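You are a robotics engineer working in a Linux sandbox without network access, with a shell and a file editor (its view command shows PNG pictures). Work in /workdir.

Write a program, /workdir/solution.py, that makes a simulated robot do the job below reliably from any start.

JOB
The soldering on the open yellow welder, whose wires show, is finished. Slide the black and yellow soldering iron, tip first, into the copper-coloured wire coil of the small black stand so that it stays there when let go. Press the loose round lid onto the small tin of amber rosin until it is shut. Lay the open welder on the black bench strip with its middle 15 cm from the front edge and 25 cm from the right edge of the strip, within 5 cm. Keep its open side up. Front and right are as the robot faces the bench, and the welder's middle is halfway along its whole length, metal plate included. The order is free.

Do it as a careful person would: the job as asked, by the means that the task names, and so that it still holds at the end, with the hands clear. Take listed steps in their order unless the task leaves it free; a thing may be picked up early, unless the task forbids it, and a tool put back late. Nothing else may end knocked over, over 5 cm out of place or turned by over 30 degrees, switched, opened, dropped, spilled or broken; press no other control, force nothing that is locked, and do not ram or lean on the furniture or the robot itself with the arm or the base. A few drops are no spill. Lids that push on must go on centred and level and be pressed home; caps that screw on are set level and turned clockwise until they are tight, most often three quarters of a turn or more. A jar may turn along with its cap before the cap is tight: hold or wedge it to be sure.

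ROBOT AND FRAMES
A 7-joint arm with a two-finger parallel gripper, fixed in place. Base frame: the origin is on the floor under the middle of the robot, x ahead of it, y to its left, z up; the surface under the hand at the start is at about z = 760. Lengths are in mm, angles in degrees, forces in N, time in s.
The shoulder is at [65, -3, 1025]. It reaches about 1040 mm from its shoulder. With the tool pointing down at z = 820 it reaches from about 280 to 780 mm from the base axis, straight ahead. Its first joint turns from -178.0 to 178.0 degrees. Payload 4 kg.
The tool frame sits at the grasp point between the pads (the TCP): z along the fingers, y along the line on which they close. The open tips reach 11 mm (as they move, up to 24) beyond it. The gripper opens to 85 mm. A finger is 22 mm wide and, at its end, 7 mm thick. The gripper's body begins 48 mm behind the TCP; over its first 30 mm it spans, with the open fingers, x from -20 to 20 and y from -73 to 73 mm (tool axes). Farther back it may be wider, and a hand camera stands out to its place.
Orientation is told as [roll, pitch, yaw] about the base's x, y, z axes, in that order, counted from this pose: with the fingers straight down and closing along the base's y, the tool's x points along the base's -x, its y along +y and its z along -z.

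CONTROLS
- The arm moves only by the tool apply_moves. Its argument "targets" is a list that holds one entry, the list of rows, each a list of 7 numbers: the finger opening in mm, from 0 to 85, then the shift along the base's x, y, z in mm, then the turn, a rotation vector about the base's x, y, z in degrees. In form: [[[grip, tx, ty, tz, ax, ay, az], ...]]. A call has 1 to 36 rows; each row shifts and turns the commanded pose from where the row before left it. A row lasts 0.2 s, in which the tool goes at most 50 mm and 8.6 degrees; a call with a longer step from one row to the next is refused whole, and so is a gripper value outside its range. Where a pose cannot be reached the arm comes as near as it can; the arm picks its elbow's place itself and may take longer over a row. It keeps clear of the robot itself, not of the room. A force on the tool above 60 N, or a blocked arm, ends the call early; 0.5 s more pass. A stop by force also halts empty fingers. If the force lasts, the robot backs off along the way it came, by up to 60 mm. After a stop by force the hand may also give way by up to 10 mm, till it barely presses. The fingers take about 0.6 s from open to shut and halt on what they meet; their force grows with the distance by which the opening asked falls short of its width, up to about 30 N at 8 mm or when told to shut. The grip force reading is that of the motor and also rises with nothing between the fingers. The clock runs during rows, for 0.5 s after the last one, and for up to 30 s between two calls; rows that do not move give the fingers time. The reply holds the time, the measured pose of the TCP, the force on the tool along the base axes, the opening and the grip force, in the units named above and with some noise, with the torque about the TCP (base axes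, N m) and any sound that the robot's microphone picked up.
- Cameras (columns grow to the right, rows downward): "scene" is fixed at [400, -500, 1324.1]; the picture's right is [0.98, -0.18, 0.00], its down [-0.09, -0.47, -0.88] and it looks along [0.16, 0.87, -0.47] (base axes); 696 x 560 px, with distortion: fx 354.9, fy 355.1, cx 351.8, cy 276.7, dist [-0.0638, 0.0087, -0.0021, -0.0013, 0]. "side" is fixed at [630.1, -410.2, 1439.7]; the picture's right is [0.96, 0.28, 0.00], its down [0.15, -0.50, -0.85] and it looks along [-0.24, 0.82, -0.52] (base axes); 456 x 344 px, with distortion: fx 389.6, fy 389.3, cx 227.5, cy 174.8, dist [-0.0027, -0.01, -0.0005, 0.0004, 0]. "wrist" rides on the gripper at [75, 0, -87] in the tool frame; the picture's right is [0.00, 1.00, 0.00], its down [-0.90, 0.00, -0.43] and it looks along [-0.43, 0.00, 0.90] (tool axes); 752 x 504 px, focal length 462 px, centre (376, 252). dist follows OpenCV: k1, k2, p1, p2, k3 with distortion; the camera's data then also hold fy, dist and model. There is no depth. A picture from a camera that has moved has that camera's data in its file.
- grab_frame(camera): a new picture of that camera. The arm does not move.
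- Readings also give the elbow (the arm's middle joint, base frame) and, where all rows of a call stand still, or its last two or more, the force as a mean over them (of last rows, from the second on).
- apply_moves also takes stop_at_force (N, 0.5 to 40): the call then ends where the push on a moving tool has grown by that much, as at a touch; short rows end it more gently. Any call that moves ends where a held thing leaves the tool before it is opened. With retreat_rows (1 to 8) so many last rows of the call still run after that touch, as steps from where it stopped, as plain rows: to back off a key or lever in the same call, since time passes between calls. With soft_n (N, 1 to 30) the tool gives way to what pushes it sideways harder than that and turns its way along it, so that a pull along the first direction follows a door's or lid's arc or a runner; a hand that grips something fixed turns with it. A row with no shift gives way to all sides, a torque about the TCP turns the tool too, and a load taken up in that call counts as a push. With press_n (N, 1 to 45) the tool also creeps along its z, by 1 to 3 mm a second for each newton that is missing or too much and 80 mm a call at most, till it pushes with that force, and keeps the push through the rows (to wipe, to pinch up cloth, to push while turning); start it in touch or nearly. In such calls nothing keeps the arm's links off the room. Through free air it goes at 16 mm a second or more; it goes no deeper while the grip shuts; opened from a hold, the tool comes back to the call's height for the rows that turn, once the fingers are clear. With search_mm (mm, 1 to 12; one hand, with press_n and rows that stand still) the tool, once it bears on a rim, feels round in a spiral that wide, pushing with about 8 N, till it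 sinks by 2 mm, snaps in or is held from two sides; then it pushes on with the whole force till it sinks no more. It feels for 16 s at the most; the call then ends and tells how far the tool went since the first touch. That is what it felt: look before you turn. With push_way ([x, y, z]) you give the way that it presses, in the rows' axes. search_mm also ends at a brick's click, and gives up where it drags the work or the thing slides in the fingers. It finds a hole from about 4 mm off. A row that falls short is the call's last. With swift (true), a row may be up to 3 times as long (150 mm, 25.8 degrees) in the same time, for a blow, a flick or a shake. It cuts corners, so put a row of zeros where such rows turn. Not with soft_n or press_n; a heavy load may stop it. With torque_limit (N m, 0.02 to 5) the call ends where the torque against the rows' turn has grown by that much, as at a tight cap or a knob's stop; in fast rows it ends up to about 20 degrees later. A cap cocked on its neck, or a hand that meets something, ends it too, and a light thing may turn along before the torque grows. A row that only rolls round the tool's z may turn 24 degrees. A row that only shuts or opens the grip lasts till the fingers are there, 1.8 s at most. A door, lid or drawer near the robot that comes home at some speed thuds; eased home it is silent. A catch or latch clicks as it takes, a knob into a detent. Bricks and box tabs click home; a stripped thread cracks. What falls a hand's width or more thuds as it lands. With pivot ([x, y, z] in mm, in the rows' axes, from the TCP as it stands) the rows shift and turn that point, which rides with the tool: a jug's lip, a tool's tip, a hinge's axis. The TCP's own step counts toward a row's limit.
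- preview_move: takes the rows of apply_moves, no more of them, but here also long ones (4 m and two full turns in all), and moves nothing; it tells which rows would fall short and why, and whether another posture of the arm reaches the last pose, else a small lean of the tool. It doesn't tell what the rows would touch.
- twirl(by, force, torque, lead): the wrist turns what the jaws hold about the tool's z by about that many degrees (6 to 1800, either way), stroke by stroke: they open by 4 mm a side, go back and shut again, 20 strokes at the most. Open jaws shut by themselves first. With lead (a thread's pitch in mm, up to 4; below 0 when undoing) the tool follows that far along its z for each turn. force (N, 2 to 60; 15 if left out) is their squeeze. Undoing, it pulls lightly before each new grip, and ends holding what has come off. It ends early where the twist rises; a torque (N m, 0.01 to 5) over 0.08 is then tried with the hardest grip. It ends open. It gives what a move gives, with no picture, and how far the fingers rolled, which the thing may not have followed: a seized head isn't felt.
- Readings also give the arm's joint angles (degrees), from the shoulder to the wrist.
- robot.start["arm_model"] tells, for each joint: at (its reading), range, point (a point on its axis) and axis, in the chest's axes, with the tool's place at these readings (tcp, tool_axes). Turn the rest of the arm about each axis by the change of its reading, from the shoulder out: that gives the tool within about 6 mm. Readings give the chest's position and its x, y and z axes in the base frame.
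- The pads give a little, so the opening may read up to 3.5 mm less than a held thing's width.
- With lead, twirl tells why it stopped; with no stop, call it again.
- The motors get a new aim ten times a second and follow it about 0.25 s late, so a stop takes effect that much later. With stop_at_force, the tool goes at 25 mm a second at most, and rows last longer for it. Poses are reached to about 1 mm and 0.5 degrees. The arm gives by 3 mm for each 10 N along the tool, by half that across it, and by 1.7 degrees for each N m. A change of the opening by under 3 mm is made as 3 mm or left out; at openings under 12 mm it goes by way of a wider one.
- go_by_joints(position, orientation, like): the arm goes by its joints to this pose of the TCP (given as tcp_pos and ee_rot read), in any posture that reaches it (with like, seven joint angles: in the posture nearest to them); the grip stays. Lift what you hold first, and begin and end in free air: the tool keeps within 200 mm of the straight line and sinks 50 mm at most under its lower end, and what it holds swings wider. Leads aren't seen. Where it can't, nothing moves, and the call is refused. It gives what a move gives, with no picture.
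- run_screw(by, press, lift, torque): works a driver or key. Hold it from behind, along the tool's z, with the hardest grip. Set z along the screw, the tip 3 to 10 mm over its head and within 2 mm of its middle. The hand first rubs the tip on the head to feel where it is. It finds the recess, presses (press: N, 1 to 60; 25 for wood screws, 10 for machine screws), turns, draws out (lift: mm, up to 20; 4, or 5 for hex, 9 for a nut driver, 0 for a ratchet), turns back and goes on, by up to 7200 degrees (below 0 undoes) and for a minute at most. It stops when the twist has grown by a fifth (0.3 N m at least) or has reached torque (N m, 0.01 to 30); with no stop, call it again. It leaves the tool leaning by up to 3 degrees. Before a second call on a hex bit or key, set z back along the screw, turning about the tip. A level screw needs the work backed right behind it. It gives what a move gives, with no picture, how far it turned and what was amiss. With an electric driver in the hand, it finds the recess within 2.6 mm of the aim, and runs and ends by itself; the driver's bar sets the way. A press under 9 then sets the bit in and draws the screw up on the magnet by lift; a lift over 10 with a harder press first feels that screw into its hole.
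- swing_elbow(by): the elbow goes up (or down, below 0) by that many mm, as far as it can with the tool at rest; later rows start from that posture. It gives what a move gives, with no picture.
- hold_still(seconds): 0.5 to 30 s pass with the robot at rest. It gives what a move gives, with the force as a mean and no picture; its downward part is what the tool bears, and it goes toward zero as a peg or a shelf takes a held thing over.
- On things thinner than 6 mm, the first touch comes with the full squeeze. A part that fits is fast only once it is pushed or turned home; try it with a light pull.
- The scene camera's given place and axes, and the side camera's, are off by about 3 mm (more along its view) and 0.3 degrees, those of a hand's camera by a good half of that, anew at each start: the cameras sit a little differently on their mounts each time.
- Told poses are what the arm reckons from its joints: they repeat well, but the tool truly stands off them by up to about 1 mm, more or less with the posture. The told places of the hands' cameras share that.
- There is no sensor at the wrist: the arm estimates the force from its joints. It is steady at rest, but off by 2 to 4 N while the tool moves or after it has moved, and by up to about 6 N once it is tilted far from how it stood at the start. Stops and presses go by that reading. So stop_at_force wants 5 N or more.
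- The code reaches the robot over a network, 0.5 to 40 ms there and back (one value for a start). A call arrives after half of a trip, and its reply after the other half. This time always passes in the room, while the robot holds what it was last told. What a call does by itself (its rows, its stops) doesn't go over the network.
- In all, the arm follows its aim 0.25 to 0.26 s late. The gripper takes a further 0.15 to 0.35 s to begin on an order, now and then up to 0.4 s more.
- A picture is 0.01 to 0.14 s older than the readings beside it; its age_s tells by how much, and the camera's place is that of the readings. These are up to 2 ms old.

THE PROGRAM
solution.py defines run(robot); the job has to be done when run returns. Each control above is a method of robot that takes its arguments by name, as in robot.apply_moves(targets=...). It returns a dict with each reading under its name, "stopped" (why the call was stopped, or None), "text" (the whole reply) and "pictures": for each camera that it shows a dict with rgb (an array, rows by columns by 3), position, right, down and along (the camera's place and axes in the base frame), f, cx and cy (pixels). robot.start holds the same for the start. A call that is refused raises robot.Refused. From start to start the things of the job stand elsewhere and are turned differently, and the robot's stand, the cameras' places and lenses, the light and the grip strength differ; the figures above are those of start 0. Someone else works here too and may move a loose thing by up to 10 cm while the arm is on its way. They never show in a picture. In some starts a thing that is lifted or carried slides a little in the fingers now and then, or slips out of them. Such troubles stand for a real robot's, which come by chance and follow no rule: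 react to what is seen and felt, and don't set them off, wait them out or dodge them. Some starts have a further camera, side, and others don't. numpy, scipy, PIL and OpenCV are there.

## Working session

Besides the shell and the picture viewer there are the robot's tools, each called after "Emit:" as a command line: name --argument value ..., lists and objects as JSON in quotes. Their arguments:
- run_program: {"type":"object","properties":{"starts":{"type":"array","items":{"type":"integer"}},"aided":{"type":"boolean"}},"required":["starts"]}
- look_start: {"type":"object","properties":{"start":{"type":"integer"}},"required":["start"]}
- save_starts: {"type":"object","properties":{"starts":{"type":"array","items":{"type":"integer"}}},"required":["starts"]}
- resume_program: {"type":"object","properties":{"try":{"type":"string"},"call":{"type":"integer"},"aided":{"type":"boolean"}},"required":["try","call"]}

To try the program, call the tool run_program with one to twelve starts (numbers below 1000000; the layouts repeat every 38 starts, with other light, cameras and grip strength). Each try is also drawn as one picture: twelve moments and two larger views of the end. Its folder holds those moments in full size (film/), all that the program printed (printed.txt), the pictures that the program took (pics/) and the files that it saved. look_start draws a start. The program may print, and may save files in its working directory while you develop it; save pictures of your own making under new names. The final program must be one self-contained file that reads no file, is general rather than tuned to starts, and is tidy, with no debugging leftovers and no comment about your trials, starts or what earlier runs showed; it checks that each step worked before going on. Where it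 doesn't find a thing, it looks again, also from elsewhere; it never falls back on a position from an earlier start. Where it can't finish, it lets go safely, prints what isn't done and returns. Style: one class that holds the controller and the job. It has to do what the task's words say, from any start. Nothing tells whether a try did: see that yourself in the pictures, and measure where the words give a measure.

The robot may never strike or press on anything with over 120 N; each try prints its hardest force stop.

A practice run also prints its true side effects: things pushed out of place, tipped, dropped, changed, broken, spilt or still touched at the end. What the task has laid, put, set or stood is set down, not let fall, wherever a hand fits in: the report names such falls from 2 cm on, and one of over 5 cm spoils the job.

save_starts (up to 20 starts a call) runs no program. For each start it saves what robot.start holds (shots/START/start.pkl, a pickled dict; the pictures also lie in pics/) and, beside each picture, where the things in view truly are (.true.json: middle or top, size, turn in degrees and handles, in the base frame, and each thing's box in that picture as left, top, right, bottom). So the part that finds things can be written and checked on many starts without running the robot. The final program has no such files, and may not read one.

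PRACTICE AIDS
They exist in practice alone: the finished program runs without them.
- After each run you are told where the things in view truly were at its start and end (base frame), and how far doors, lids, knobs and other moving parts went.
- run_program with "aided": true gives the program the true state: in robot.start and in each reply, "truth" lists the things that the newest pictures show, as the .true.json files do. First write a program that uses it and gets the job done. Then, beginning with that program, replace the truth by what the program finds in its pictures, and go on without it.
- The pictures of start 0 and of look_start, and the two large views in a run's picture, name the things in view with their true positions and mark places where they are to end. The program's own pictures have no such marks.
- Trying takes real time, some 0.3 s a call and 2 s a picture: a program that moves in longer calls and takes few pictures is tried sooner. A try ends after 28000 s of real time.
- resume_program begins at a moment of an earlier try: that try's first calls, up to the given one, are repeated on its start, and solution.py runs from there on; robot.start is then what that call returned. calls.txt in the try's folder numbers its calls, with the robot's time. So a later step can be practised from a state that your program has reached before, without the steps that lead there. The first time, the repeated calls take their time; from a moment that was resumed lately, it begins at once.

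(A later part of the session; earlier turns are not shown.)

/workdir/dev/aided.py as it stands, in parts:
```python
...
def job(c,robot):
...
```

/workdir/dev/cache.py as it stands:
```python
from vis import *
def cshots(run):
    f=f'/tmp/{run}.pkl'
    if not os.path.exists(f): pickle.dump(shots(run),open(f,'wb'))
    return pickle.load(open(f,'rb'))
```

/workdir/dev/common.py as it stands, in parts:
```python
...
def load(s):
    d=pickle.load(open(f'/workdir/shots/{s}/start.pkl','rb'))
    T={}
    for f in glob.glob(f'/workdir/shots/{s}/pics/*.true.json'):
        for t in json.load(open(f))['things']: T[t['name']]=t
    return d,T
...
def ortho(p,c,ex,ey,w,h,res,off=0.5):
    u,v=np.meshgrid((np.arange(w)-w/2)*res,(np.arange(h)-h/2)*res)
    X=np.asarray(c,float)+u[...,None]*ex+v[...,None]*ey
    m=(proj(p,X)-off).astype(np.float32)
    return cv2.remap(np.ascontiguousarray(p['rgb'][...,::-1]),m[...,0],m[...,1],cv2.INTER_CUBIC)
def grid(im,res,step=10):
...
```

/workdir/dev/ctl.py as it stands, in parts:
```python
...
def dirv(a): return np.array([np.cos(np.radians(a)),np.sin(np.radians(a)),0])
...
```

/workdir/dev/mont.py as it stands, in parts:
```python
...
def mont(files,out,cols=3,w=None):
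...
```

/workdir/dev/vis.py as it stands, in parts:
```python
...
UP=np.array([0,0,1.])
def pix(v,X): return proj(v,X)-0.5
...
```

View /workdir/pics/a.png

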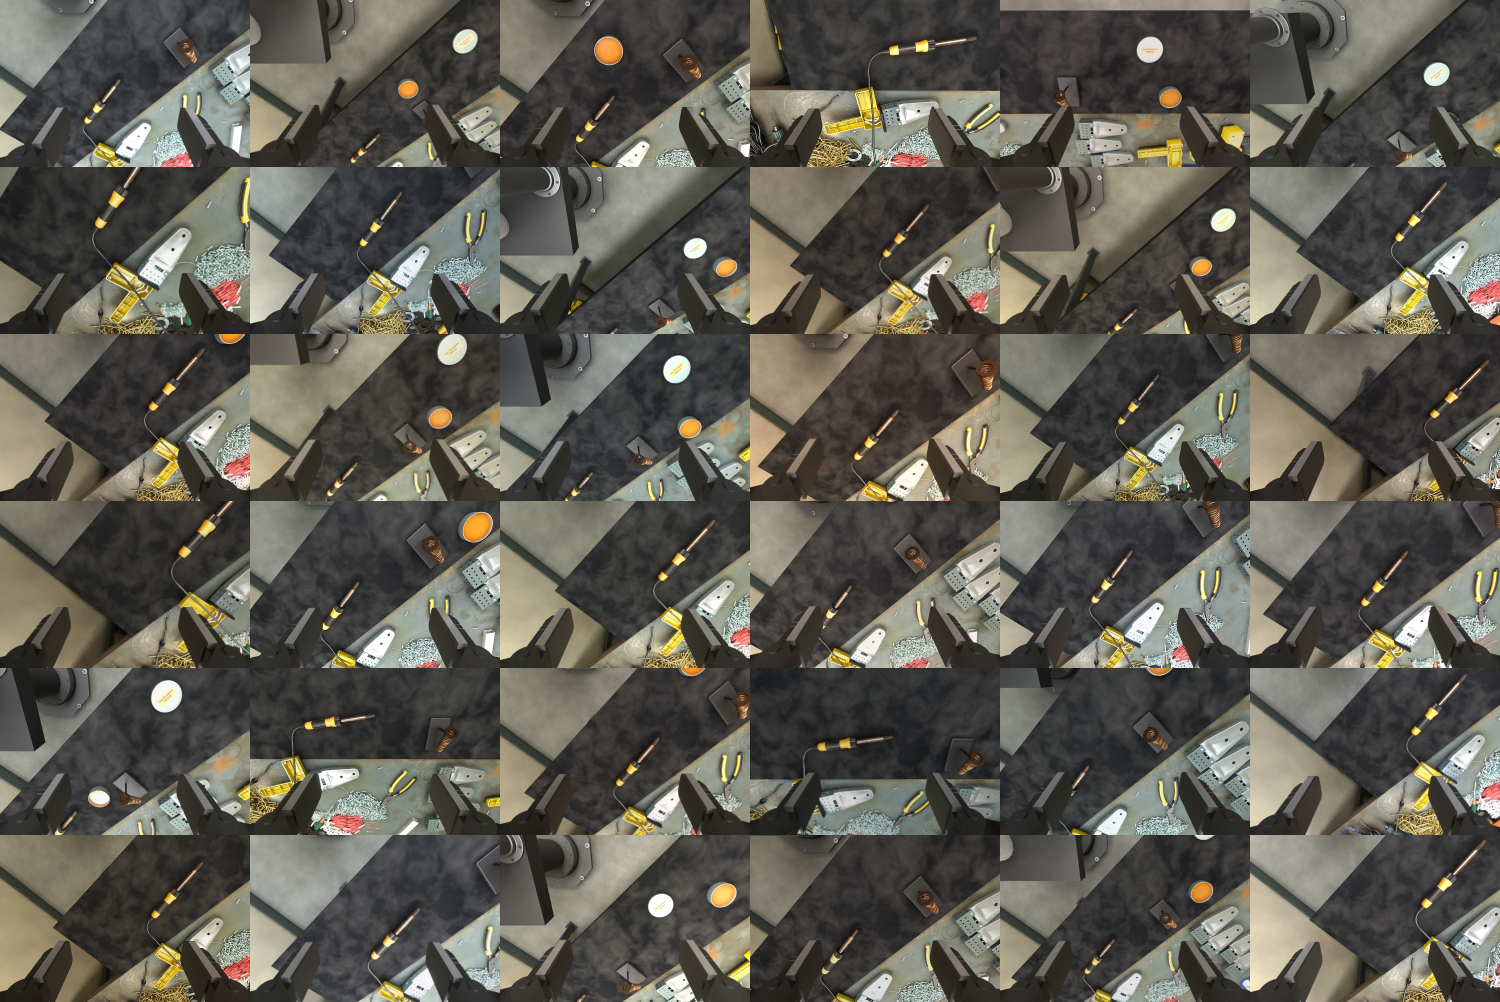

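View /workdir/pics/b.png

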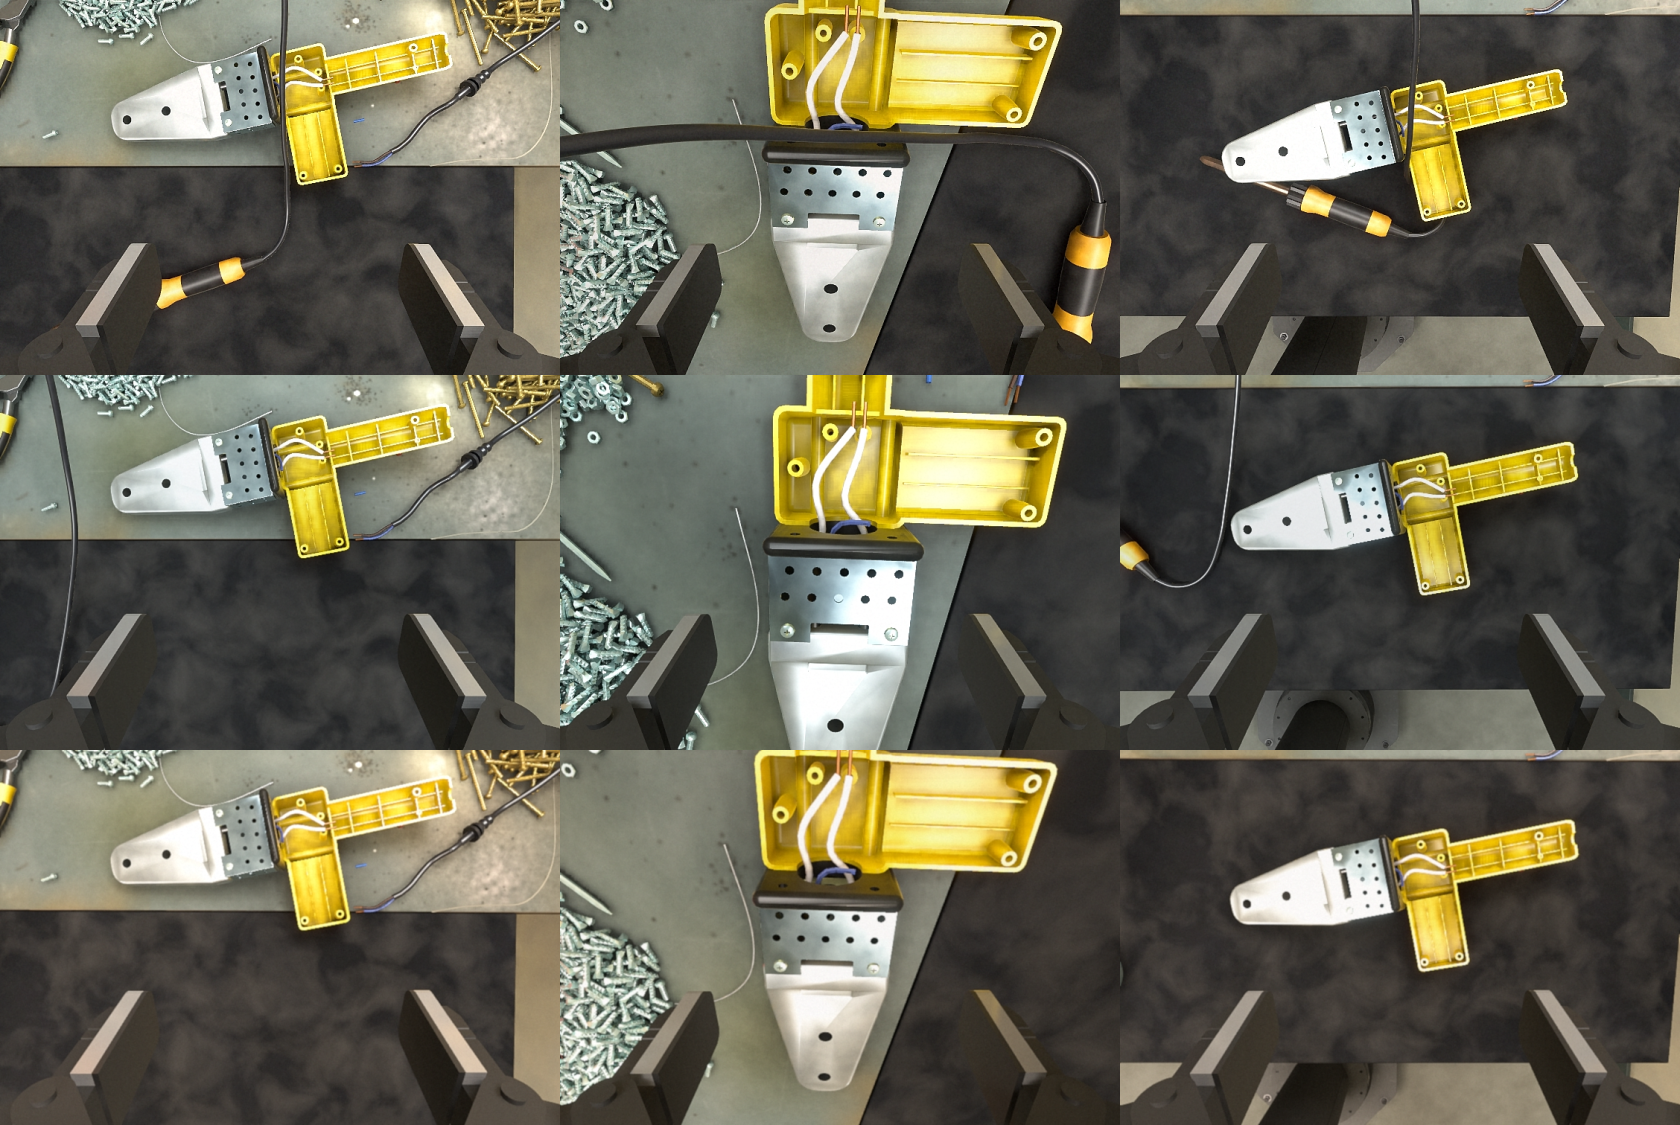

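```bash
cd /workdir/dev; cat > t10.py <<'E'
from cache import *
ims=[]
for r,tag in(('006_start8','welder'),('006_start8','welder_pre'),('005_start9','welder_pre')):
    for s in cshots(r):
        if s['tag']==tag:
            W=s['truth']['open welder']; ims.append(grid(ortho(s['pic'],[*W['centre'][:2],788],dirv(W['yaw']+2),dirv(W['yaw']-88),1100,500,0.3),0.3)); print(W)
mont(ims,'../pics/a.png',1)
# colours
def bal(f):
    f=f.astype(np.float32); L=f.mean(2); m=(L>np.percentile(L,5))&(L<np.percentile(L,25)); return f/f[m].mean(0)
import collections
C=collections.defaultdict(list)
for r in sorted(r for r in os.listdir('../runs') if r[:3] in('005','006')):
    for s in cshots(r)[:5]:
        v=s['pic']; f=bal(v['rgb']); T=s['truth']; P={}
        if 'soldering iron' in T:
            I=T['soldering iron']; a=dirv(I['yaw']+90); b=dirv(I['yaw'])
            P['band']=I['centre']-12*a; P['shaft']=I['centre']+50*a+3*b; P['tip']=I['centre']+90*a; P['grip']=I['centre']-45*a
        if 'rosin tin' in T: P['rosin']=np.array(T['rosin tin']['centre'])
        if 'rosin tin lid' in T: P['lid']=np.array(T['rosin tin lid']['centre'])+[26,0,4]; P['label']=np.array(T['rosin tin lid']['centre'])+[0,0,4]
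        if 'iron stand coil' in T:
            K=T['iron stand coil']; d=dirv(K['yaw']+180); u=d*0.82-UP*0.57; m=K['top']-72*u; P['ring']=m+12.5*np.cross(d,UP); P['coil']=m+35*u
        if 'open welder' in T:
            W=T['open welder']; ex,ey=dirv(W['yaw']+2),dirv(W['yaw']+92); P['shell']=W['centre']+27*ex-30*ey; P['plate']=W['centre']-80*ex+28*ey; P['green']=W['centre']-130*ex-10*ey-26*UP
        for k,X in P.items():
            u,w=pix(v,X).round().astype(int)
            if 3<u<748 and 3<w<310: C[k].append(f[w-1:w+2,u-1:u+2].mean((0,1)))
for k,c in C.items():
    c=np.array(c); q=lambda a:np.percentile(a,[0,15,50,85,100])
    print(k.ljust(6),len(c),'L',q(c.mean(1)),'(R-B)/(R+B)',q((c[:,0]-c[:,2])/(c[:,0]+c[:,2])),'(R-G)/(R+G)',q((c[:,0]-c[:,1])/(c[:,0]+c[:,1])))
E
python3 t10.py
```

```text
{'name': 'open welder', 'centre': [717.0, 330.0, 786.0], 'size': [301.0, 121.0, 52.0], 'yaw': -34.0, 'tilt': 7, 'foot_top_z': [742.0, 829.0]}
{'name': 'open welder', 'centre': [717.0, 330.0, 786.0], 'size': [301.0, 121.0, 52.0], 'yaw': -34.0, 'tilt': 7, 'foot_top_z': [742.0, 829.0]}
{'name': 'open welder', 'centre': [681.0, 294.0, 786.0], 'size': [301.0, 121.0, 52.0], 'yaw': -34.0, 'tilt': 7, 'foot_top_z': [742.0, 829.0]}
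rosin  14 L [3.37 3.52 3.6  3.82 6.53] (R-B)/(R+B) [-0.01  0.48  0.62  0.67  0.71] (R-G)/(R+G) [-0.01  0.15  0.21  0.23  0.24]
lid    16 L [4.75 5.34 5.68 5.95 6.18] (R-B)/(R+B) [-0.08 -0.06 -0.04 -0.04 -0.02] (R-G)/(R+G) [-0.04 -0.03 -0.02 -0.01 -0.01]
label  16 L [4.27 4.7  5.12 5.47 5.53] (R-B)/(R+B) [-0.01  0.01  0.11  0.14  0.18] (R-G)/(R+G) [-0.04 -0.02  0.01  0.02  0.02]
ring   24 L [0.56 0.59 0.64 0.96 1.11] (R-B)/(R+B) [0.28 0.32 0.38 0.46 0.56] (R-G)/(R+G) [0.15 0.16 0.2  0.22 0.29]
coil   25 L [1.37 1.63 2.03 2.41 2.64] (R-B)/(R+B) [0.13 0.31 0.33 0.36 0.39] (R-G)/(R+G) [0.07 0.17 0.18 0.19 0.21]
band   24 L [4.21 4.69 4.87 5.14 5.18] (R-B)/(R+B) [0.02 0.11 0.17 0.23 0.26] (R-G)/(R+G) [-0.03 -0.02 -0.01  0.02  0.03]
shaft  22 L [1.48 1.6  2.07 3.03 4.51] (R-B)/(R+B) [0.03 0.12 0.19 0.24 0.28] (R-G)/(R+G) [0.01 0.07 0.1  0.11 0.12]
tip    29 L [1.58 2.03 2.34 2.56 2.65] (R-B)/(R+B) [0.17 0.18 0.19 0.21 0.26] (R-G)/(R+G) [0.08 0.09 0.1  0.11 0.12]
grip   24 L [1.8  2.34 2.58 3.03 3.26] (R-B)/(R+B) [-0.02 -0.01 -0.    0.    0.02] (R-G)/(R+G) [-0.01 -0.    0.    0.    0.01]
shell  14 L [3.39 3.86 4.21 4.38 4.4 ] (R-B)/(R+B) [0.2  0.41 0.48 0.53 0.7 ] (R-G)/(R+G) [-0.03 -0.01  0.01  0.03  0.07]
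plate  25 L [4.41 5.23 5.76 5.95 6.14] (R-B)/(R+B) [-0.08 -0.05 -0.04 -0.02 -0.  ] (R-G)/(R+G) [-0.04 -0.03 -0.02 -0.    0.  ]
green  25 L [1.1  1.96 2.71 3.15 3.47] (R-B)/(R+B) [0.01 0.02 0.03 0.05 0.08] (R-G)/(R+G) [-0.02 -0.02 -0.01  0.01  0.03]
```

View /workdir/pics/a.png

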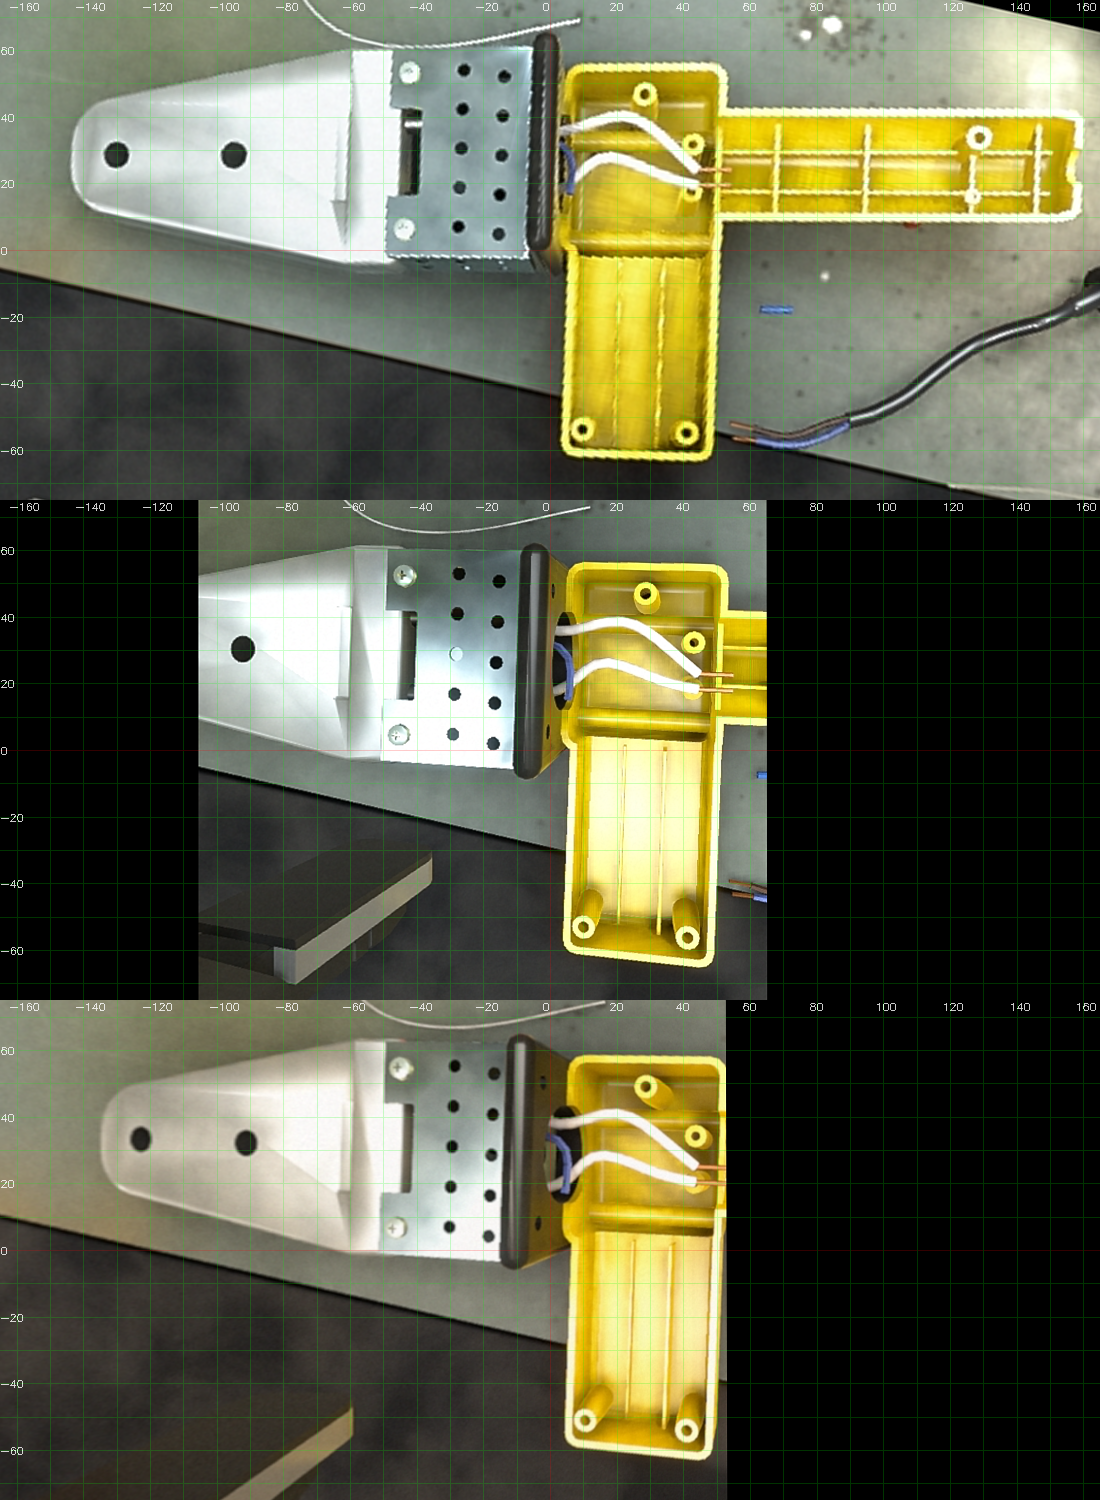

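```bash
cd /workdir/dev; cat > t10.py <<'E'
from vis import *
import collections
D=collections.defaultdict(list)
for s in range(38):
    d,T=load(s)
    for k in('rosin tin','rosin tin lid','soldering iron','iron stand','open welder'):
        if k in T: D[k].append(int(np.hypot(T[k]['centre'][0]-60,T[k]['centre'][1])))
    D['az'].append(int(np.degrees(np.arctan2(d['tcp_pos'][1],d['tcp_pos'][0]-60))))
    D['r'].append(int(np.hypot(d['tcp_pos'][1],d['tcp_pos'][0]-60)))
for k,v in D.items(): print(k,sorted(v))
print(d['arm_model']); print({k:v for k,v in d['pictures']['wrist'].items() if k!='rgb'})
E
python3 t10.py; grep -h "q \[" ../runs/006_start3/log.txt ../runs/006_start21/log.txt | head -40; grep -h "press\|touch\|lid down" ../runs/006_start*/log.txt | cut -c1-100,170-330
```

```text
rosin tin [339, 385, 395, 400, 414, 424, 432, 436, 450, 458, 474, 476, 480, 483, 488, 501, 508, 517, 559, 577, 611, 613, 622, 625, 632, 634, 645, 654, 655, 675, 676, 681, 685, 691, 692, 695, 704, 719]
rosin tin lid [509, 537, 545, 545, 545, 545, 545, 545, 580, 580, 580, 580, 580, 583, 583, 615, 651]
soldering iron [438, 440, 440, 445, 445, 445, 445, 445, 445, 454, 457, 457, 486, 486, 489, 489, 489, 495, 495, 495, 495, 495, 495, 495, 495, 495, 495, 505, 505, 505, 505, 539, 539, 544, 544, 544, 553, 553]
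iron stand [470, 498, 514, 514, 514, 514, 515, 515, 531, 531, 546, 546, 561, 561, 561, 561, 561, 561, 561, 580, 594, 608, 609, 609, 626]
open welder [611, 611, 621, 624, 624, 624, 624, 624, 624, 640, 640, 641, 660, 660, 660, 668, 668, 672, 672, 672, 672, 672, 672, 672, 672, 672, 672, 687, 687, 687, 687, 710, 710, 720, 720, 720, 735, 735]
az [-28, -10, -9, 6, 14, 16, 16, 21, 24, 24, 25, 31, 35, 37, 38, 38, 39, 41, 42, 45, 47, 52, 56, 58, 58, 61, 62, 63, 68, 72, 76, 85, 88, 89, 94, 95, 96, 100]
r [358, 366, 377, 378, 390, 394, 400, 400, 402, 402, 402, 403, 403, 404, 405, 407, 407, 410, 411, 411, 413, 416, 420, 425, 425, 427, 428, 429, 435, 441, 447, 453, 453, 455, 474, 480, 486, 489]
{'at': [25.98, 23.77, -14.03, 76.46, 5.67, 80.39, 140.19], 'range': [[-175.0, 175.0], [-126.0, 126.0], [-175.0, 175.0], [2.0, 145.0], [-175.0, 175.0], [-117.0, 117.0], [-175.0, 175.0]], 'point': [[60.0, 0.0, -128.4], [62.4, -4.8, 0.0], [141.4, 26.6, 192.5], [213.6, 68.7, 385.7], [367.5, 205.2, 351.7], [447.7, 272.2, 334.2], [447.7, 272.5, 166.7]], 'axis': [[0.0, 0.0, 1.0], [-0.438, 0.899, 0.0], [-0.3624, -0.1766, -0.9152], [-0.6244, 0.7749, 0.0977], [-0.7576, -0.6314, 0.1658], [-0.6402, 0.7682, 0.0003], [-0.0007, -0.001, 1.0]], 'slides': [False, False, False, False, False, False, False], 'tcp': [447.8, 272.6, 24.7], 'tool_axes': [[-1.0, 0.0001, -0.0007], [0.0001, 1.0, 0.001], [0.0007, 0.001, -1.0]]}
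{'position': array([ 371.9,  271.9, 1137.3]), 'right': array([-0.,  1.,  0.]), 'down': array([ 0.9 , -0.  ,  0.43]), 'along': array([ 0.43,  0.  , -0.9 ]), 'f': 462.2, 'cx': 376.0, 'cy': 252.0, 'age_s': 0.125}
    q [-21.9, 9.0, 8.3, 93.3, -1.9, 58.0, 1.6]
    q [-33.9, 8.9, 0.0, 98.9, -7.9, 53.5, 23.2]
    q [-6.1, 2.4, -20.9, 106.7, 5.1, 51.5, -11.2]
    q [33.2, 29.2, -30.3, 74.2, 28.7, 65.5, -44.9]
    q [6.8, 21.9, -22.3, 114.4, 25.3, 35.1, -46.1]
    q [23.1, 38.7, -39.1, 93.2, 27.7, 58.1, -19.7]
    q [35.6, 51.4, -34.1, 64.7, 27.4, 71.2, -17.1]
    q [-62.7, 52.5, -63.5, 83.2, 27.2, 76.4, 98.8]
    q [-64.3, 81.3, -62.7, 63.3, 17.0, 91.4, 114.7]
    q [-72.9, 36.5, -65.0, 145.0, -5.2, -0.6, 64.6]
    q [58.5, 21.9, 38.3, 127.4, -15.5, 16.7, -11.7]
    q [67.0, 12.9, 49.3, 113.5, -7.0, 45.5, -16.6]
    q [8.3, 29.8, 60.5, 100.1, -53.9, 56.9, 72.7]
    q [19.3, 68.2, 75.0, 71.6, -56.7, 71.0, -31.4]
    q [25.8, 14.2, 73.0, 116.2, -36.4, 50.6, 66.1]
    q [65.3, 8.9, 8.9, 93.5, -2.3, 57.8, 2.4]
    q [36.0, 12.1, 30.6, 96.6, -17.1, 55.6, 31.8]
    q [64.8, 3.3, 8.1, 105.6, 2.2, 51.1, -7.9]
    q [93.5, 27.1, -1.3, 73.4, 11.4, 62.2, -32.0]
    q [71.3, 21.2, 5.9, 113.1, 5.4, 32.7, -25.2]
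    q [85.6, 33.8, -8.3, 92.3, 5.7, 54.4, -19.0]
    q [68.1, 20.5, -11.1, 116.3, 6.1, 43.6, -6.1]
    q [-13.8, 51.0, -56.3, 79.0, 22.2, 76.3, 104.5]
    q [-15.9, 80.1, -57.0, 57.9, 12.0, 93.1, 119.0]
    q [17.0, 23.7, -80.3, 130.0, -120.9, -47.6, 88.0]
    q [23.9, 31.0, -69.7, 126.8, -112.0, -47.1, 85.6]
    q [15.8, 33.1, -79.7, 109.3, -130.4, -63.0, 109.6]
    q [-29.6, 57.3, -92.0, 94.1, -113.7, -66.1, 158.1]
    q [11.5, 64.7, -57.7, 64.4, -112.6, -77.2, 81.0]
    q [-41.7, 54.4, -104.4, 110.6, -118.3, -71.6, 150.1]
31.3 lid down [235.1 469.6 794.7] err [-0.5 -0.1  6.7] F [-0.4 -0.6  2. ] w 65.5 40.6 rosin tin lid e force on the tool changed by as much as was asked; the commanded pose now lies on the row's line, as far along as the tool got {'stopped in row 9': "the force 
33.4 press [235.4 469.9 794.2] err [ 0.3  0.3 -0.5] F [-1.1 -2.8 13.4] w 65.5 41.2 rosin tin lid rel
41.5 touch [235.3 469.5 808.1] err [-0.3 -0.2 10.1] F [ 0.  -0.6  1.6] w 0.0 31.1 rosin tin lid rel rce on the tool changed by as much as was asked; the commanded pose now lies on the row's line, as far along as the tool got {'stopped in row 9': "the force on t
44.5 press [236.1 470.7 806.6] err [ 0.8  1.2 -1.5] F [ -3.7 -11.4  37.6] w 0.0 31.1 rosin tin lid r}
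30.3 lid down [149.4 376.8 794.6] err [0.9 0.7 6.6] F [0.6 0.7 1.3] w 65.2 41.7 rosin tin lid rel [-e on the tool changed by as much as was asked; the commanded pose now lies on the row's line, as far along as the tool got {'stopped in row 8': "the force on the
32.4 press [149.3 376.8 792.7] err [-0.1  0.  -1.9] F [ 0.1 -0.7 12.7] w 65.2 41.8 rosin tin lid rel
40.3 touch [147.8 375.8 806.8] err [-0.7 -0.3  8.8] F [0.5 1.  2.1] w 0.0 32.0 rosin tin lid rel [ 1e on the tool changed by as much as was asked; the commanded pose now lies on the row's line, as far along as the tool got {'stopped in row 10': "the force on th
43.2 press [147.8 376.3 806.1] err [ 0.   0.5 -0.7] F [-1.5 -7.6 39.4] w 0.0 31.5 rosin tin lid rel 
29.5 lid down [451.7 485.8 793.9] err [0.1 1.1 5.9] F [-1.3  0.   0.6] w 65.6 29.5 rosin tin lid relforce on the tool changed by as much as was asked; the commanded pose now lies on the row's line, as far along as the tool got {'stopped in row 10': "the force o
31.6 press [452.3 486.3 792.6] err [ 0.6  0.5 -1.3] F [-2.8 -2.6 12.7] w 65.6 29.6 rosin tin lid rel
39.9 touch [452.  484.7 806.9] err [0.4 0.  8.9] F [ 0.  -0.4  1.7] w 0.0 20.5 rosin tin lid rel [ 1e on the tool changed by as much as was asked; the commanded pose now lies on the row's line, as far along as the tool got {'stopped in row 11': "the force on th
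42.8 press [452.9 486.3 806.2] err [ 0.9  1.6 -0.7] F [-6.6 -9.1 35.9] w 0.0 19.9 rosin tin lid rel 
30.4 lid down [186.6 677.8 792.9] err [-0.1 -1.   4.9] F [-1.9  0.3 -0.6] w 64.6 35.0 rosin tin lid e force on the tool changed by as much as was asked; the commanded pose now lies on the row's line, as far along as the tool got {'heard': 'snap', 'stopped in ro
32.5 press [187.1 679.1 792.9] err [0.5 1.3 0. ] F [-2.1 -3.7 12.5] w 64.6 35.1 rosin tin lid rel [ 
40.8 touch [186.5 678.6 807. ] err [-0.2 -0.2  9. ] F [-1.8  0.4  0.4] w 0.0 25.3 rosin tin lid rel orce on the tool changed by as much as was asked; the commanded pose now lies on the row's line, as far along as the tool got {'stopped in row 11': "the force on
43.7 press [187.3 684.1 806.4] err [ 0.8  5.5 -0.6] F [-2.5 -9.9 33.5] w 0.0 25.1 rosin tin lid rel 
```

```bash
cd /workdir/dev; cat > main.py <<'E'
"""Shut the rosin tin, stow the soldering iron and lay the open welder on the bench strip.

Everything is found with the wrist camera: colour patterns give rough places, and outlines
fitted to the picture's edges give exact ones. The pose of a thing is the array
[x, y, z, azimuth, elevation] of its origin and its long axis, in mm and degrees.
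"""
import itertools

import cv2
import numpy as np
from scipy.ndimage import gaussian_filter1d, map_coordinates
from scipy.optimize import least_squares
from scipy.spatial.distance import cdist
from scipy.spatial.transform import Rotation

X, Y, UP = np.eye(3)
BENCH = 760.0


# ---------------------------------------------------------------- geometry

def unit(vector):
    return vector / np.linalg.norm(vector)


def heading(azimuth):
    return np.array([np.cos(np.radians(azimuth)), np.sin(np.radians(azimuth)), 0.0])


def azimuth_of(vector):
    return np.degrees(np.arctan2(vector[1], vector[0]))


def wrap(angle):
    return (angle + 180) % 360 - 180


def apart(a, b):
    """Level distance between two points or poses."""
    return np.hypot(a[0] - b[0], a[1] - b[1])


def ramp(value, low, high):
    return np.clip((value - low) / (high - low), 0, 1)


def axes_of(pose):
    """Axes of one pose, or of an array of poses."""
    return Rotation.from_euler("ZY", pose[..., 3:] * [1, -1], degrees=True).as_matrix()


def placed(pose, points):
    """Points of a thing's own frame in the base frame."""
    return pose[:3] + np.asarray(points) @ axes_of(pose).T


def hand_axes(azimuth, tilt):
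    """Tool axes with the camera towards azimuth and the fingers swung that way by tilt."""
    return axes_of(np.array([0, 0, 0, azimuth, tilt])) * [1, -1, -1]


def lattice(*values):
    return np.array(list(itertools.product(*values)), float)


def arc(centre, first, second, radius, start=0, end=354, count=60):
    angles = np.radians(np.linspace(start, end, count))[:, None]
    return centre + radius * (np.cos(angles) * first + np.sin(angles) * second)


def facing(pose, eye):
    """A thing's long axis, the direction across it towards the eye, and the third one."""
    along = axes_of(pose)[:, 0]
    side = unit(np.cross(along, eye - pose[:3]))
    return along, np.cross(side, along), side


# ---------------------------------------------------------------- the robot

SHOULDER = np.array([60.0, 0.0, 1025.0])
WRIST_TO_TCP = 309.5
WRIST_REACH = 726.0
FINGER_SHADE = np.array([[160, 300], [222, 300], [232, 378], [170, 504], [0, 504], [0, 440]])
PAD_EDGES = [np.linspace([x, side * y0, z0], [x, side * y1, z1], 12)
             for side in (-1, 1)
             for x, y0, z0, y1, z1 in ((11, 44.13, -24, 44.13, 4), (11, 49.24, -24, 49.24, 4),
                                       (11, 45, 7.86, 48.5, 7.86), (11, 45, -26.16, 48.5, -26.16),
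                                       (-11, 42.64, -22, 42.64, 2))]


def hand_points(opening):
    """Points on the fingers, the knuckles and the camera, in the tool frame."""
    y = opening / 2 + 4
    return np.vstack([lattice((-10, 0, 10), (-y, y), (14, 0, -14, -28)),
                      lattice((-18, 0, 18), np.linspace(-y - 26, y + 26, 9), (-48, -70)),
                      lattice((50, 70, 90), (-40, -20, 0, 20, 40), (-78,))])


# ---------------------------------------------------------------- the things
# Origins: the middle of the lid's top and of the tin's rim; the iron's axis where the yellow
# meets the collar (x to the tip); the middle of the coil's mouth (x into the coil); the
# middle of the welder's outline (x from the metal plate to the handle).

LID_RADIUS, TIN_RADIUS, SHUT_HEIGHT = 32.4, 30.0, 23.0
IRON_TIP, IRON_COLLAR, IRON_GRIP = 103.5, 15.5, -37.0
COIL_SLOPE = -35.0
WELDER_AXIS = 28.5
GOAL_FROM_FRONT, GOAL_FROM_RIGHT = 150.0, 250.0

# Height of the origin and elevation of the long axis when the thing rests on the bench.
RESTING = {"lid": (8.0, 0.0), "tin": (20.0, 0.0), "rim": (20.0, 0.0), "iron": (13.0, 1.6),
           "stand": (76.0, COIL_SLOPE), "welder": (26.0, 0.0)}


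def disc(radius, z=0.0):
    """Points just inside and just outside of a level circle."""
    return [np.vstack([arc(z * UP, X, Y, radius + way * gap, 0, 337.5, 16) for gap in (2, 6)])
            for way in (-1, 1)]


def band(x0, x1, half0, half1, y=0.0, z=0.0, bulge=0.0, ends=(0, 1)):
    """Points just inside and just outside of a tapering band along x, flat or bulging."""
    sets = []
    for way in (-1, 1):
        points = []
        for gap in (2 * way, 4.5 * way):
            for k in np.linspace(0.15, 0.85, 2 + int((x1 - x0) / 25)):
                half = half0 + k * (half1 - half0) + gap
                points += [(x0 + k * (x1 - x0), y + side * half, z) for side in (-1, 1)]
            for end in ends:
                x, half = ((x0 - gap, half0), (x1 + gap, half1))[end]
                points += [(x, y + k * half, z + 0.9 * bulge * half) for k in (-0.4, 0.4)]
        sets.append(np.array(points))
    return sets


# A pattern lists (colour, points that have it, points that do not).
PATTERNS = {
    "lid": [("pale", disc(LID_RADIUS)[0], disc(LID_RADIUS + 1, -4)[1])],
    "tin": [("amber", disc(24, -4)[0], disc(TIN_RADIUS)[1])],
    "rim": [("light", disc(TIN_RADIUS, -2)[0], disc(TIN_RADIUS + 1, -4)[1])],
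    "iron": [("yellow", *band(-25.6, 0, 9.7, 13, bulge=1)),
             ("yellow", *band(-82, -62, 10, 10.5, bulge=1)),
             ("bronze", *band(20, IRON_TIP, 5.8, 4.8, ends=(1,)))],
    "stand": [("copper", arc(X, UP, Y, 12.5, 0, 337.5, 16),
               np.vstack([arc(-X, UP, Y, radius, 80, 280, 9) for radius in (18, 22)])),
              ("copper", *band(12, 72, 12.3, 8.3, bulge=1, ends=(1,)))],
    "welder": [("yellow", *band(5, 52, 59.5, 59.5, y=-1.5, z=1)),
               ("yellow", *band(56, 157, 16, 16, y=WELDER_AXIS, z=6, ends=(1,))),
               ("dark", lattice((-4,), range(4, 56, 7), (23,)),
                lattice((-34, 26), range(4, 56, 7), (6,))),
               ("light", lattice((-115, -80, -65), (18, 28, 38), (-5,)),
                lattice((-133, -131, -98, -96), (27, 29), (-6,)))],
}


def circle_outline(radius):
    return lambda pose, eye: [placed(pose, arc(0, X, Y, radius))]


def iron_outline(pose, eye):
    """The borders of the yellow bands, the flanks of handle and shaft, and the tip."""
    along, front, side = facing(pose, eye)
    curves = [arc(pose[:3] + x * along, front, side, radius, -65, 65, 20)
              for x, radius in ((0, 12.8), (-25.6, 10.35), (-61.95, 10.5))]
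    for x0, x1, radius, count in ((-68, -64, 10.5, 4), (-24, -17, 10.35, 6), (-4, -1.5, 12.8, 4),
                                  (28, 66, 5.3, 16), (85, 92, 4.5, 4)):
        graze = np.degrees(np.arccos(radius / ((eye - pose[:3]) @ front)))
        for point in arc(pose[:3], front, side, radius, -graze, graze, 2):
            curves.append(np.linspace(point + x0 * along, point + x1 * along, count))
    nose = pose[:3] + (IRON_TIP - 2.7) * along
    return curves + [arc(nose, unit(np.cross(side, nose - eye)), side, 2.7, -50, 50, 9)]


def mouth_outline(pose, eye):
    """The edges of the ring at the mouth of the coil."""
    along, front, side = facing(pose, eye)
    return [arc(pose[:3], front, side, 15.4, 60, 300, 40), arc(pose[:3], front, side, 9.1, count=40),
            arc(pose[:3] + 4.8 * along, front, side, 15.4, -80, 80, 20)]


# The outline of a thing, and the picture channels in which it shows.
OUTLINES = {"lid": (circle_outline(LID_RADIUS), ("grey",)),
            "rim": (circle_outline(TIN_RADIUS), ("grey",)),
            "iron": (iron_outline, ("warmth",)),
            "stand": (mouth_outline, ("grey", "warmth"))}


class BenchJob:
    """The controller and the job. A step that does not work raises RuntimeError."""

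    def __init__(self, robot):
        self.robot = robot
        self.opening = 85.0
        self.camera_shift = np.zeros(3)     # correction of the wrist camera's place, tool frame
        self.strip = None                   # (azimuth to the back, front edge, back edge)
        self.right_edge = None
        self.seen = {}                      # name: pose in which it was last seen or left
        self.held = None                    # name of the thing in the fingers
        self.grasp = None                   # the tool's place and axes in the held thing's frame
        self.snapped = False
        self.lid_pressed = False
        self.note(robot.start)

    # ------------------------------------------------------------ pictures

    def view_of(self, picture):
        """A picture as colour maps, balanced on its dark parts, with its camera's data."""
        rgb = picture["rgb"].astype(np.float32)
        grey = rgb.mean(2)
        low, high = np.percentile(grey, (5, 25))
        rgb /= rgb[(grey >= low) & (grey <= high)].mean(0)
        red, green, blue = cv2.split(cv2.GaussianBlur(rgb, (0, 0), 1.0))
        level = (red + green + blue) / 3
        redness = (red - green) / (red + green + 0.2)
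        light, yellow = ramp(level, 2.0, 2.8), ramp(green - blue, 0.6, 1.2)
        amber = light * ramp(redness, 0.04, 0.10)
        copper = (1 - yellow) * ramp(redness, 0.05, 0.11)
        clear = np.ones(grey.shape, np.float32)
        cv2.fillPoly(clear, [FINGER_SHADE.astype(np.int32)], 0)
        return dict(
            eye=picture["position"] + self.axes @ self.camera_shift, tcp=self.tcp, tool=self.axes,
            axes=np.column_stack([picture["right"], picture["down"], picture["along"]]),
            focal=picture["f"], centre=np.array([picture["cx"], picture["cy"]]) - 0.5,
            clear=clear * clear[:, ::-1], grey=rgb.mean(2), warmth=rgb[..., 0] - rgb[..., 2],
            light=light, dark=1 - ramp(level, 1.6, 2.6), yellow=yellow, amber=amber,
            pale=(light - amber) * (1 - ramp(green - blue, 1.4, 2.0)),
            bronze=(1 - yellow) * ramp(redness, 0.02, 0.06),
            copper=cv2.morphologyEx(copper, cv2.MORPH_CLOSE, np.ones((7, 7), np.uint8)))

    def look(self):
        return self.view_of(self.robot.grab_frame(camera="wrist")["pictures"]["wrist"])

    @staticmethod
    def pixels(view, points):
        local = (points - view["eye"]) @ view["axes"]
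        return view["centre"] + view["focal"] * local[..., :2] / np.maximum(local[..., 2:], 1.0)

    @staticmethod
    def sample(image, pixels, outside=0.0):
        return map_coordinates(image, [pixels[..., 1], pixels[..., 0]], order=1, cval=outside)

    def colour_at(self, views, colour, points):
        """The mean of a colour map over the views that show each point; NaN where none does."""
        total = weight = 0.0
        for view in views:
            pixels = self.pixels(view, points)
            clear = self.sample(view["clear"], pixels)
            total, weight = total + clear * self.sample(view[colour], pixels), weight + clear
        return total / np.where(weight > 0.5, weight, np.nan)

    def search(self, views, name, centre, radius):
        """The best pose of a thing resting on the bench near centre, or None."""
        cell, border = 3.0, 56
        height, elevation = RESTING[name]
        size = 2 * int(radius / cell) + 1
        offsets = cell * (np.arange(size + 2 * border) - size // 2 - border)
        ground = np.stack(np.meshgrid(centre[0] + offsets, centre[1] + offsets, BENCH + height,
                                      indexing="ij"), -1)[:, :, 0]
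        layers = {}

        def mean_map(colour, points):
            total = np.zeros((size, size), np.float32)
            for i, j, k in np.round(points / [cell, cell, 6]).astype(int) + [border, border, 0]:
                if (colour, k) not in layers:
                    layers[colour, k] = np.nan_to_num(self.colour_at(views, colour, ground + 6 * k * UP))
                total += layers[colour, k][i:i + size, j:j + size]
            return total / len(points)

        best, best_score = None, 0.0
        for azimuth in (0,) if name in ("lid", "tin", "rim") else range(0, 360, 5):
            turn = axes_of(np.array([0, 0, 0, azimuth, elevation])).T
            score = np.prod([np.maximum(mean_map(colour, inside @ turn)
                                        - mean_map(colour, outside @ turn), 0.01)
                             for colour, inside, outside in PATTERNS[name]], axis=0)
            i, j = np.unravel_index(score.argmax(), score.shape)
            if score[i, j] > best_score:
                best_score = score[i, j]
                best = np.r_[ground[i + border, j + border], azimuth, elevation]
        pose, score = self.match(views, name, best, (4, 4, 0, 5, 0))
        self.last_score = score
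        return pose if score > 0.42 else None

    def match(self, views, name, pose, spans):
        """The pose near the given one that suits the pattern best, and its score from 0 to 1.

        The spans bound the change forwards, sideways, upwards, in azimuth and in elevation.
        """
        level = axes_of(pose * [1, 1, 1, 1, 0])
        for scale in (1, 0.4, 0.15):
            steps = lattice(*[np.linspace(-span, span, 7) * scale if span else (0,) for span in spans])
            poses = pose + np.hstack([steps[:, :3] @ level.T, steps[:, 3:]])
            turns = axes_of(poses).transpose(0, 2, 1)
            contrasts = []
            for colour, *sets in PATTERNS[name]:
                values = [self.colour_at(views, colour, poses[:, None, :3] + points @ turns)
                          for points in sets]
                inside, outside = [np.nansum(v, 1) / np.maximum(np.isfinite(v).sum(1), v.shape[1] / 3)
                                   for v in values]
                if np.isfinite(values[0][len(poses) // 2]).mean() > 0.3:
                    contrasts.append(np.maximum(inside - outside, 0.01))
            if 2 * len(contrasts) <= len(PATTERNS[name]):
                return pose, 0.0
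            scores = np.prod(contrasts, axis=0) ** (1 / len(contrasts))
            pose = poses[scores >= 0.995 * scores.max()].mean(0)
        return pose, scores.max()

    def edges_near(self, view, channels, curves, reach):
        """For each point of the curves: the edge within reach pixels, its normal and weight."""
        lines = [self.pixels(view, curve) for curve in curves]
        points = np.vstack(lines)
        tangents = np.vstack([np.gradient(line, axis=0) for line in lines])
        tangents /= np.linalg.norm(tangents, axis=1, keepdims=True) + 1e-9
        normals = tangents[:, ::-1] * [-1, 1]
        offsets = np.arange(-reach - 1, reach + 1.1, 0.5)
        probes = points[:, None] + offsets[:, None] * normals[:, None]
        energy = 0.0
        for channel in channels:
            profile = np.mean([self.sample(view[channel], probes + k * tangents[:, None], np.nan)
                               for k in (-1.5, 0, 1.5)], axis=0)
            energy = energy + gaussian_filter1d(profile, 1.5, order=1, mode="nearest") ** 2
        slope = np.nan_to_num(np.sqrt(energy))
        peak = (slope * np.exp(-0.5 * (offsets / reach) ** 2))[:, 2:-2].argmax(1) + 2
        before, at, after = (slope[np.arange(len(points)), peak + k] for k in (-1, 0, 1))
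        fine = np.clip((before - after) / np.minimum(before - 2 * at + after, -1e-9), -2, 2) / 4
        return points + (offsets[peak] + fine)[:, None] * normals, normals, np.minimum(at / 0.045, 1)

    def misses(self, view, curves, edges):
        found, normals, weights = edges
        return ((self.pixels(view, np.vstack(curves)) - found) * normals).sum(1) * weights

    def fit(self, views, name, guess, doubt):
        """Fit a thing's outline; doubt tells how far each number of the guess may be off.

        Returns the pose and the share of the visible outline that lies on an edge.
        """
        outline, channels = OUTLINES[name]

        def errors(pose, edges):
            return np.concatenate([self.misses(view, outline(pose, view["eye"]), found)
                                   for view, found in zip(views, edges)])

        def cost(pose, edges, scale):
            error = errors(pose, edges) / scale
            return np.r_[np.sign(error) * np.sqrt(np.log1p(error ** 2)), (pose - guess) / doubt]

        pose = guess
        for reach in (10, 6, 3, 2, 2):
            edges = [self.edges_near(view, channels, outline(pose, view["eye"]), reach) for view in views]
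            pose = least_squares(cost, pose, args=(edges, reach / 4), max_nfev=30).x
        visible = np.concatenate([weights > 0 for _, _, weights in edges])
        return pose, (np.abs(errors(pose, edges))[visible] < 0.8).sum() / max(visible.sum(), 1)

    def calibrate(self, views):
        """Correct the wrist camera's place by where the open finger pads show."""
        pads = [[view["tcp"] + edge @ view["tool"].T for edge in PAD_EDGES] for view in views]
        shifts = lattice(*[np.arange(-span, span, 0.6) for span in (5.5, 5.5, 7)])
        score = 0.0
        for view, curves in zip(views, pads):
            normals = self.edges_near(view, ("grey",), curves, 2)[1]
            down, right = np.gradient(cv2.GaussianBlur(view["grey"], (0, 0), 1.2))
            pixels = self.pixels(view, np.vstack(curves) - (shifts @ view["tool"].T)[:, None])
            slope = self.sample(right, pixels) * normals[:, 0] + self.sample(down, pixels) * normals[:, 1]
            score = score + np.minimum(np.abs(slope), 0.18).mean(1)
        shift = shifts[score.argmax()]

        def shifted(by):
            return [dict(view, eye=view["eye"] + view["tool"] @ by) for view in views]

        def errors(by, edges):
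            return np.concatenate([self.misses(*each) for each in zip(shifted(by), pads, edges)])

        for _ in range(2):
            edges = [self.edges_near(view, ("grey",), curves, 2) for view, curves in zip(shifted(shift), pads)]
            shift = least_squares(errors, shift, args=(edges,), loss="soft_l1", f_scale=0.3).x
        self.camera_shift = self.camera_shift + shift

    def note(self, reply):
        self.tcp = np.array(reply["tcp_pos"], float)
        self.axes = Rotation.from_euler("xyz", reply["ee_rot"], degrees=True).as_matrix() * [-1, 1, -1]
E
cat > off.py <<'E'
import sys,time,importlib
from cache import *
import main as M
class FR: start=dict(tcp_pos=[0,0,0],ee_rot=[0,0,0],gripper_width=85,stopped=None,**{'joint angles':[0]*7})
J=M.BenchJob(FR)
def V(s):
    J.tcp,J.axes=s['p'],s['R']; v=J.view_of(s['pic']); v['rgb']=s['pic']['rgb']; return v
def tpose(T,n):
    if n=='lid': t=T['rosin tin lid']; return np.r_[np.add(t['centre'],[0,0,4]),0,0]
    if n in('tin','rim'): t=T['rosin tin']; return np.r_[np.add(t['centre'],[0,0,10]),0,0]
    if n=='iron':
        t=T['soldering iron']; p=np.r_[t['centre'],t['yaw']+90,t['tilt']-90]; p[:3]=M.placed(p,[-2,0,0]); return p
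    if n=='stand':
        t=T['iron stand coil']; p=np.r_[t['top'],t['yaw']+180,-35]; p[:3]=M.placed(p,[-72,0,0]); return p
    t=T['open welder']; return np.r_[t['centre'],t['yaw'],0]
def err(p,T,n):
    d=p-tpose(T,n); d[3]=M.wrap(d[3]); return d.round(1)
runs=sorted(r for r in os.listdir('../runs') if r[:3] in('005','006'))
E
cat > t11.py <<'E'
from off import *
for r in runs:
    S=cshots(r); vs=[V(s) for s in S[:4]]; T=S[3]['truth']; print(r,end=' '); t=time.time()
    for n in('lid','tin','iron','stand','welder'):
        p=J.search(vs,n,[300,300],600); print('|',n,'%.2f'%J.last_score,None if p is None else err(p,T,n)[[0,1,3]],end='')
    print(' %.1fs'%(time.time()-t))
E
python3 t11.py
```

```text
005_start1 | lid 0.91 [-1.7  0.4 -3.3]| tin 0.58 [-4.  -1.9 -3.4]| iron 0.77 [-0.6  0.4  0.3]| stand 0.84 [-0.6  0.9 -0.5]| welder 0.29 None 2.1s
005_start3 | lid 0.97 [-0.2  0.6 -3.9]| tin 0.57 [ 182.8 -110.8    1. ]| iron 0.83 [0.3 1.3 0.2]| stand 0.87 [-0.5  0.3  0.9]| welder 0.82 [-1.4  1.2 -0.3] 2.1s
005_start4 | lid 0.88 [ 0.5  0.  -0.6]| tin 1.00 [1.4 0.2 0.2]| iron 0.78 [ 1.  -0.1  0.2]| stand 0.88 [ 2.4  0.8 -1.5]| welder 0.30 None 2.1s
005_start6 | lid 0.94 [-1.4 -1.5 -0.1]| tin 1.00 [-1.4 -0.9 -0. ]| iron 0.79 [-1.8 -0.1  0.1]| stand 0.84 [-0.7 -0.5  0.5]| welder 0.81 [-2.6  0.1  0.1] 2.0s
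005_start8 | lid 0.89 [-0.4 -0.1  1.7]| tin 1.00 [-0.1 -0.9  0.2]| iron 0.82 [-0.1 -0.3  0.2]| stand 0.95 [-1.4  0.4 -1.6]| welder 0.08 None 2.0s
005_start9 | lid 0.90 [-3.4  2.   1.8]| tin 0.54 [-13.8 343.5  -0.5]| iron 0.70 [-0.7  2.4  0.5]| stand 0.88 [-0.9  1.   0.9]| welder 0.61 [-18.  -22.5  -0.4] 2.2s
006_start1 | lid 0.91 [-1.7  0.3 -3.8]| tin 0.58 [-4.  -1.9 -2.3]| iron 0.78 [-0.7  0.4  0.2]| stand 0.85 [-0.9  0.9 -0.3]| welder 0.29 None 2.0s
006_start21 | lid 0.93 [-1.1 -0.6 -0.7]| tin 0.62 [-4.1 -5.9  4. ]| iron 0.66 [-0.2 -0.3  0.4]| stand 0.91 [ 0.3 -0.6  0.2]| welder 0.21 None 2.0s
006_start3 | lid 0.97 [-0.3  0.4 -2.5]| tin 0.58 [ 181.  -107.9   -2.8]| iron 0.84 [0.3 1.2 0.2]| stand 0.90 [-0.5  0.1  1.1]| welder 0.82 [-1.4  1.1 -0.3] 2.2s
006_start8 | lid 0.88 [-0.  -0.1  0.4]| tin 1.00 [-0.  -0.7 -0.1]| iron 0.83 [-0.1 -0.2  0.2]| stand 0.96 [-1.   0.2 -1. ]| welder 0.08 None 2.1s
```

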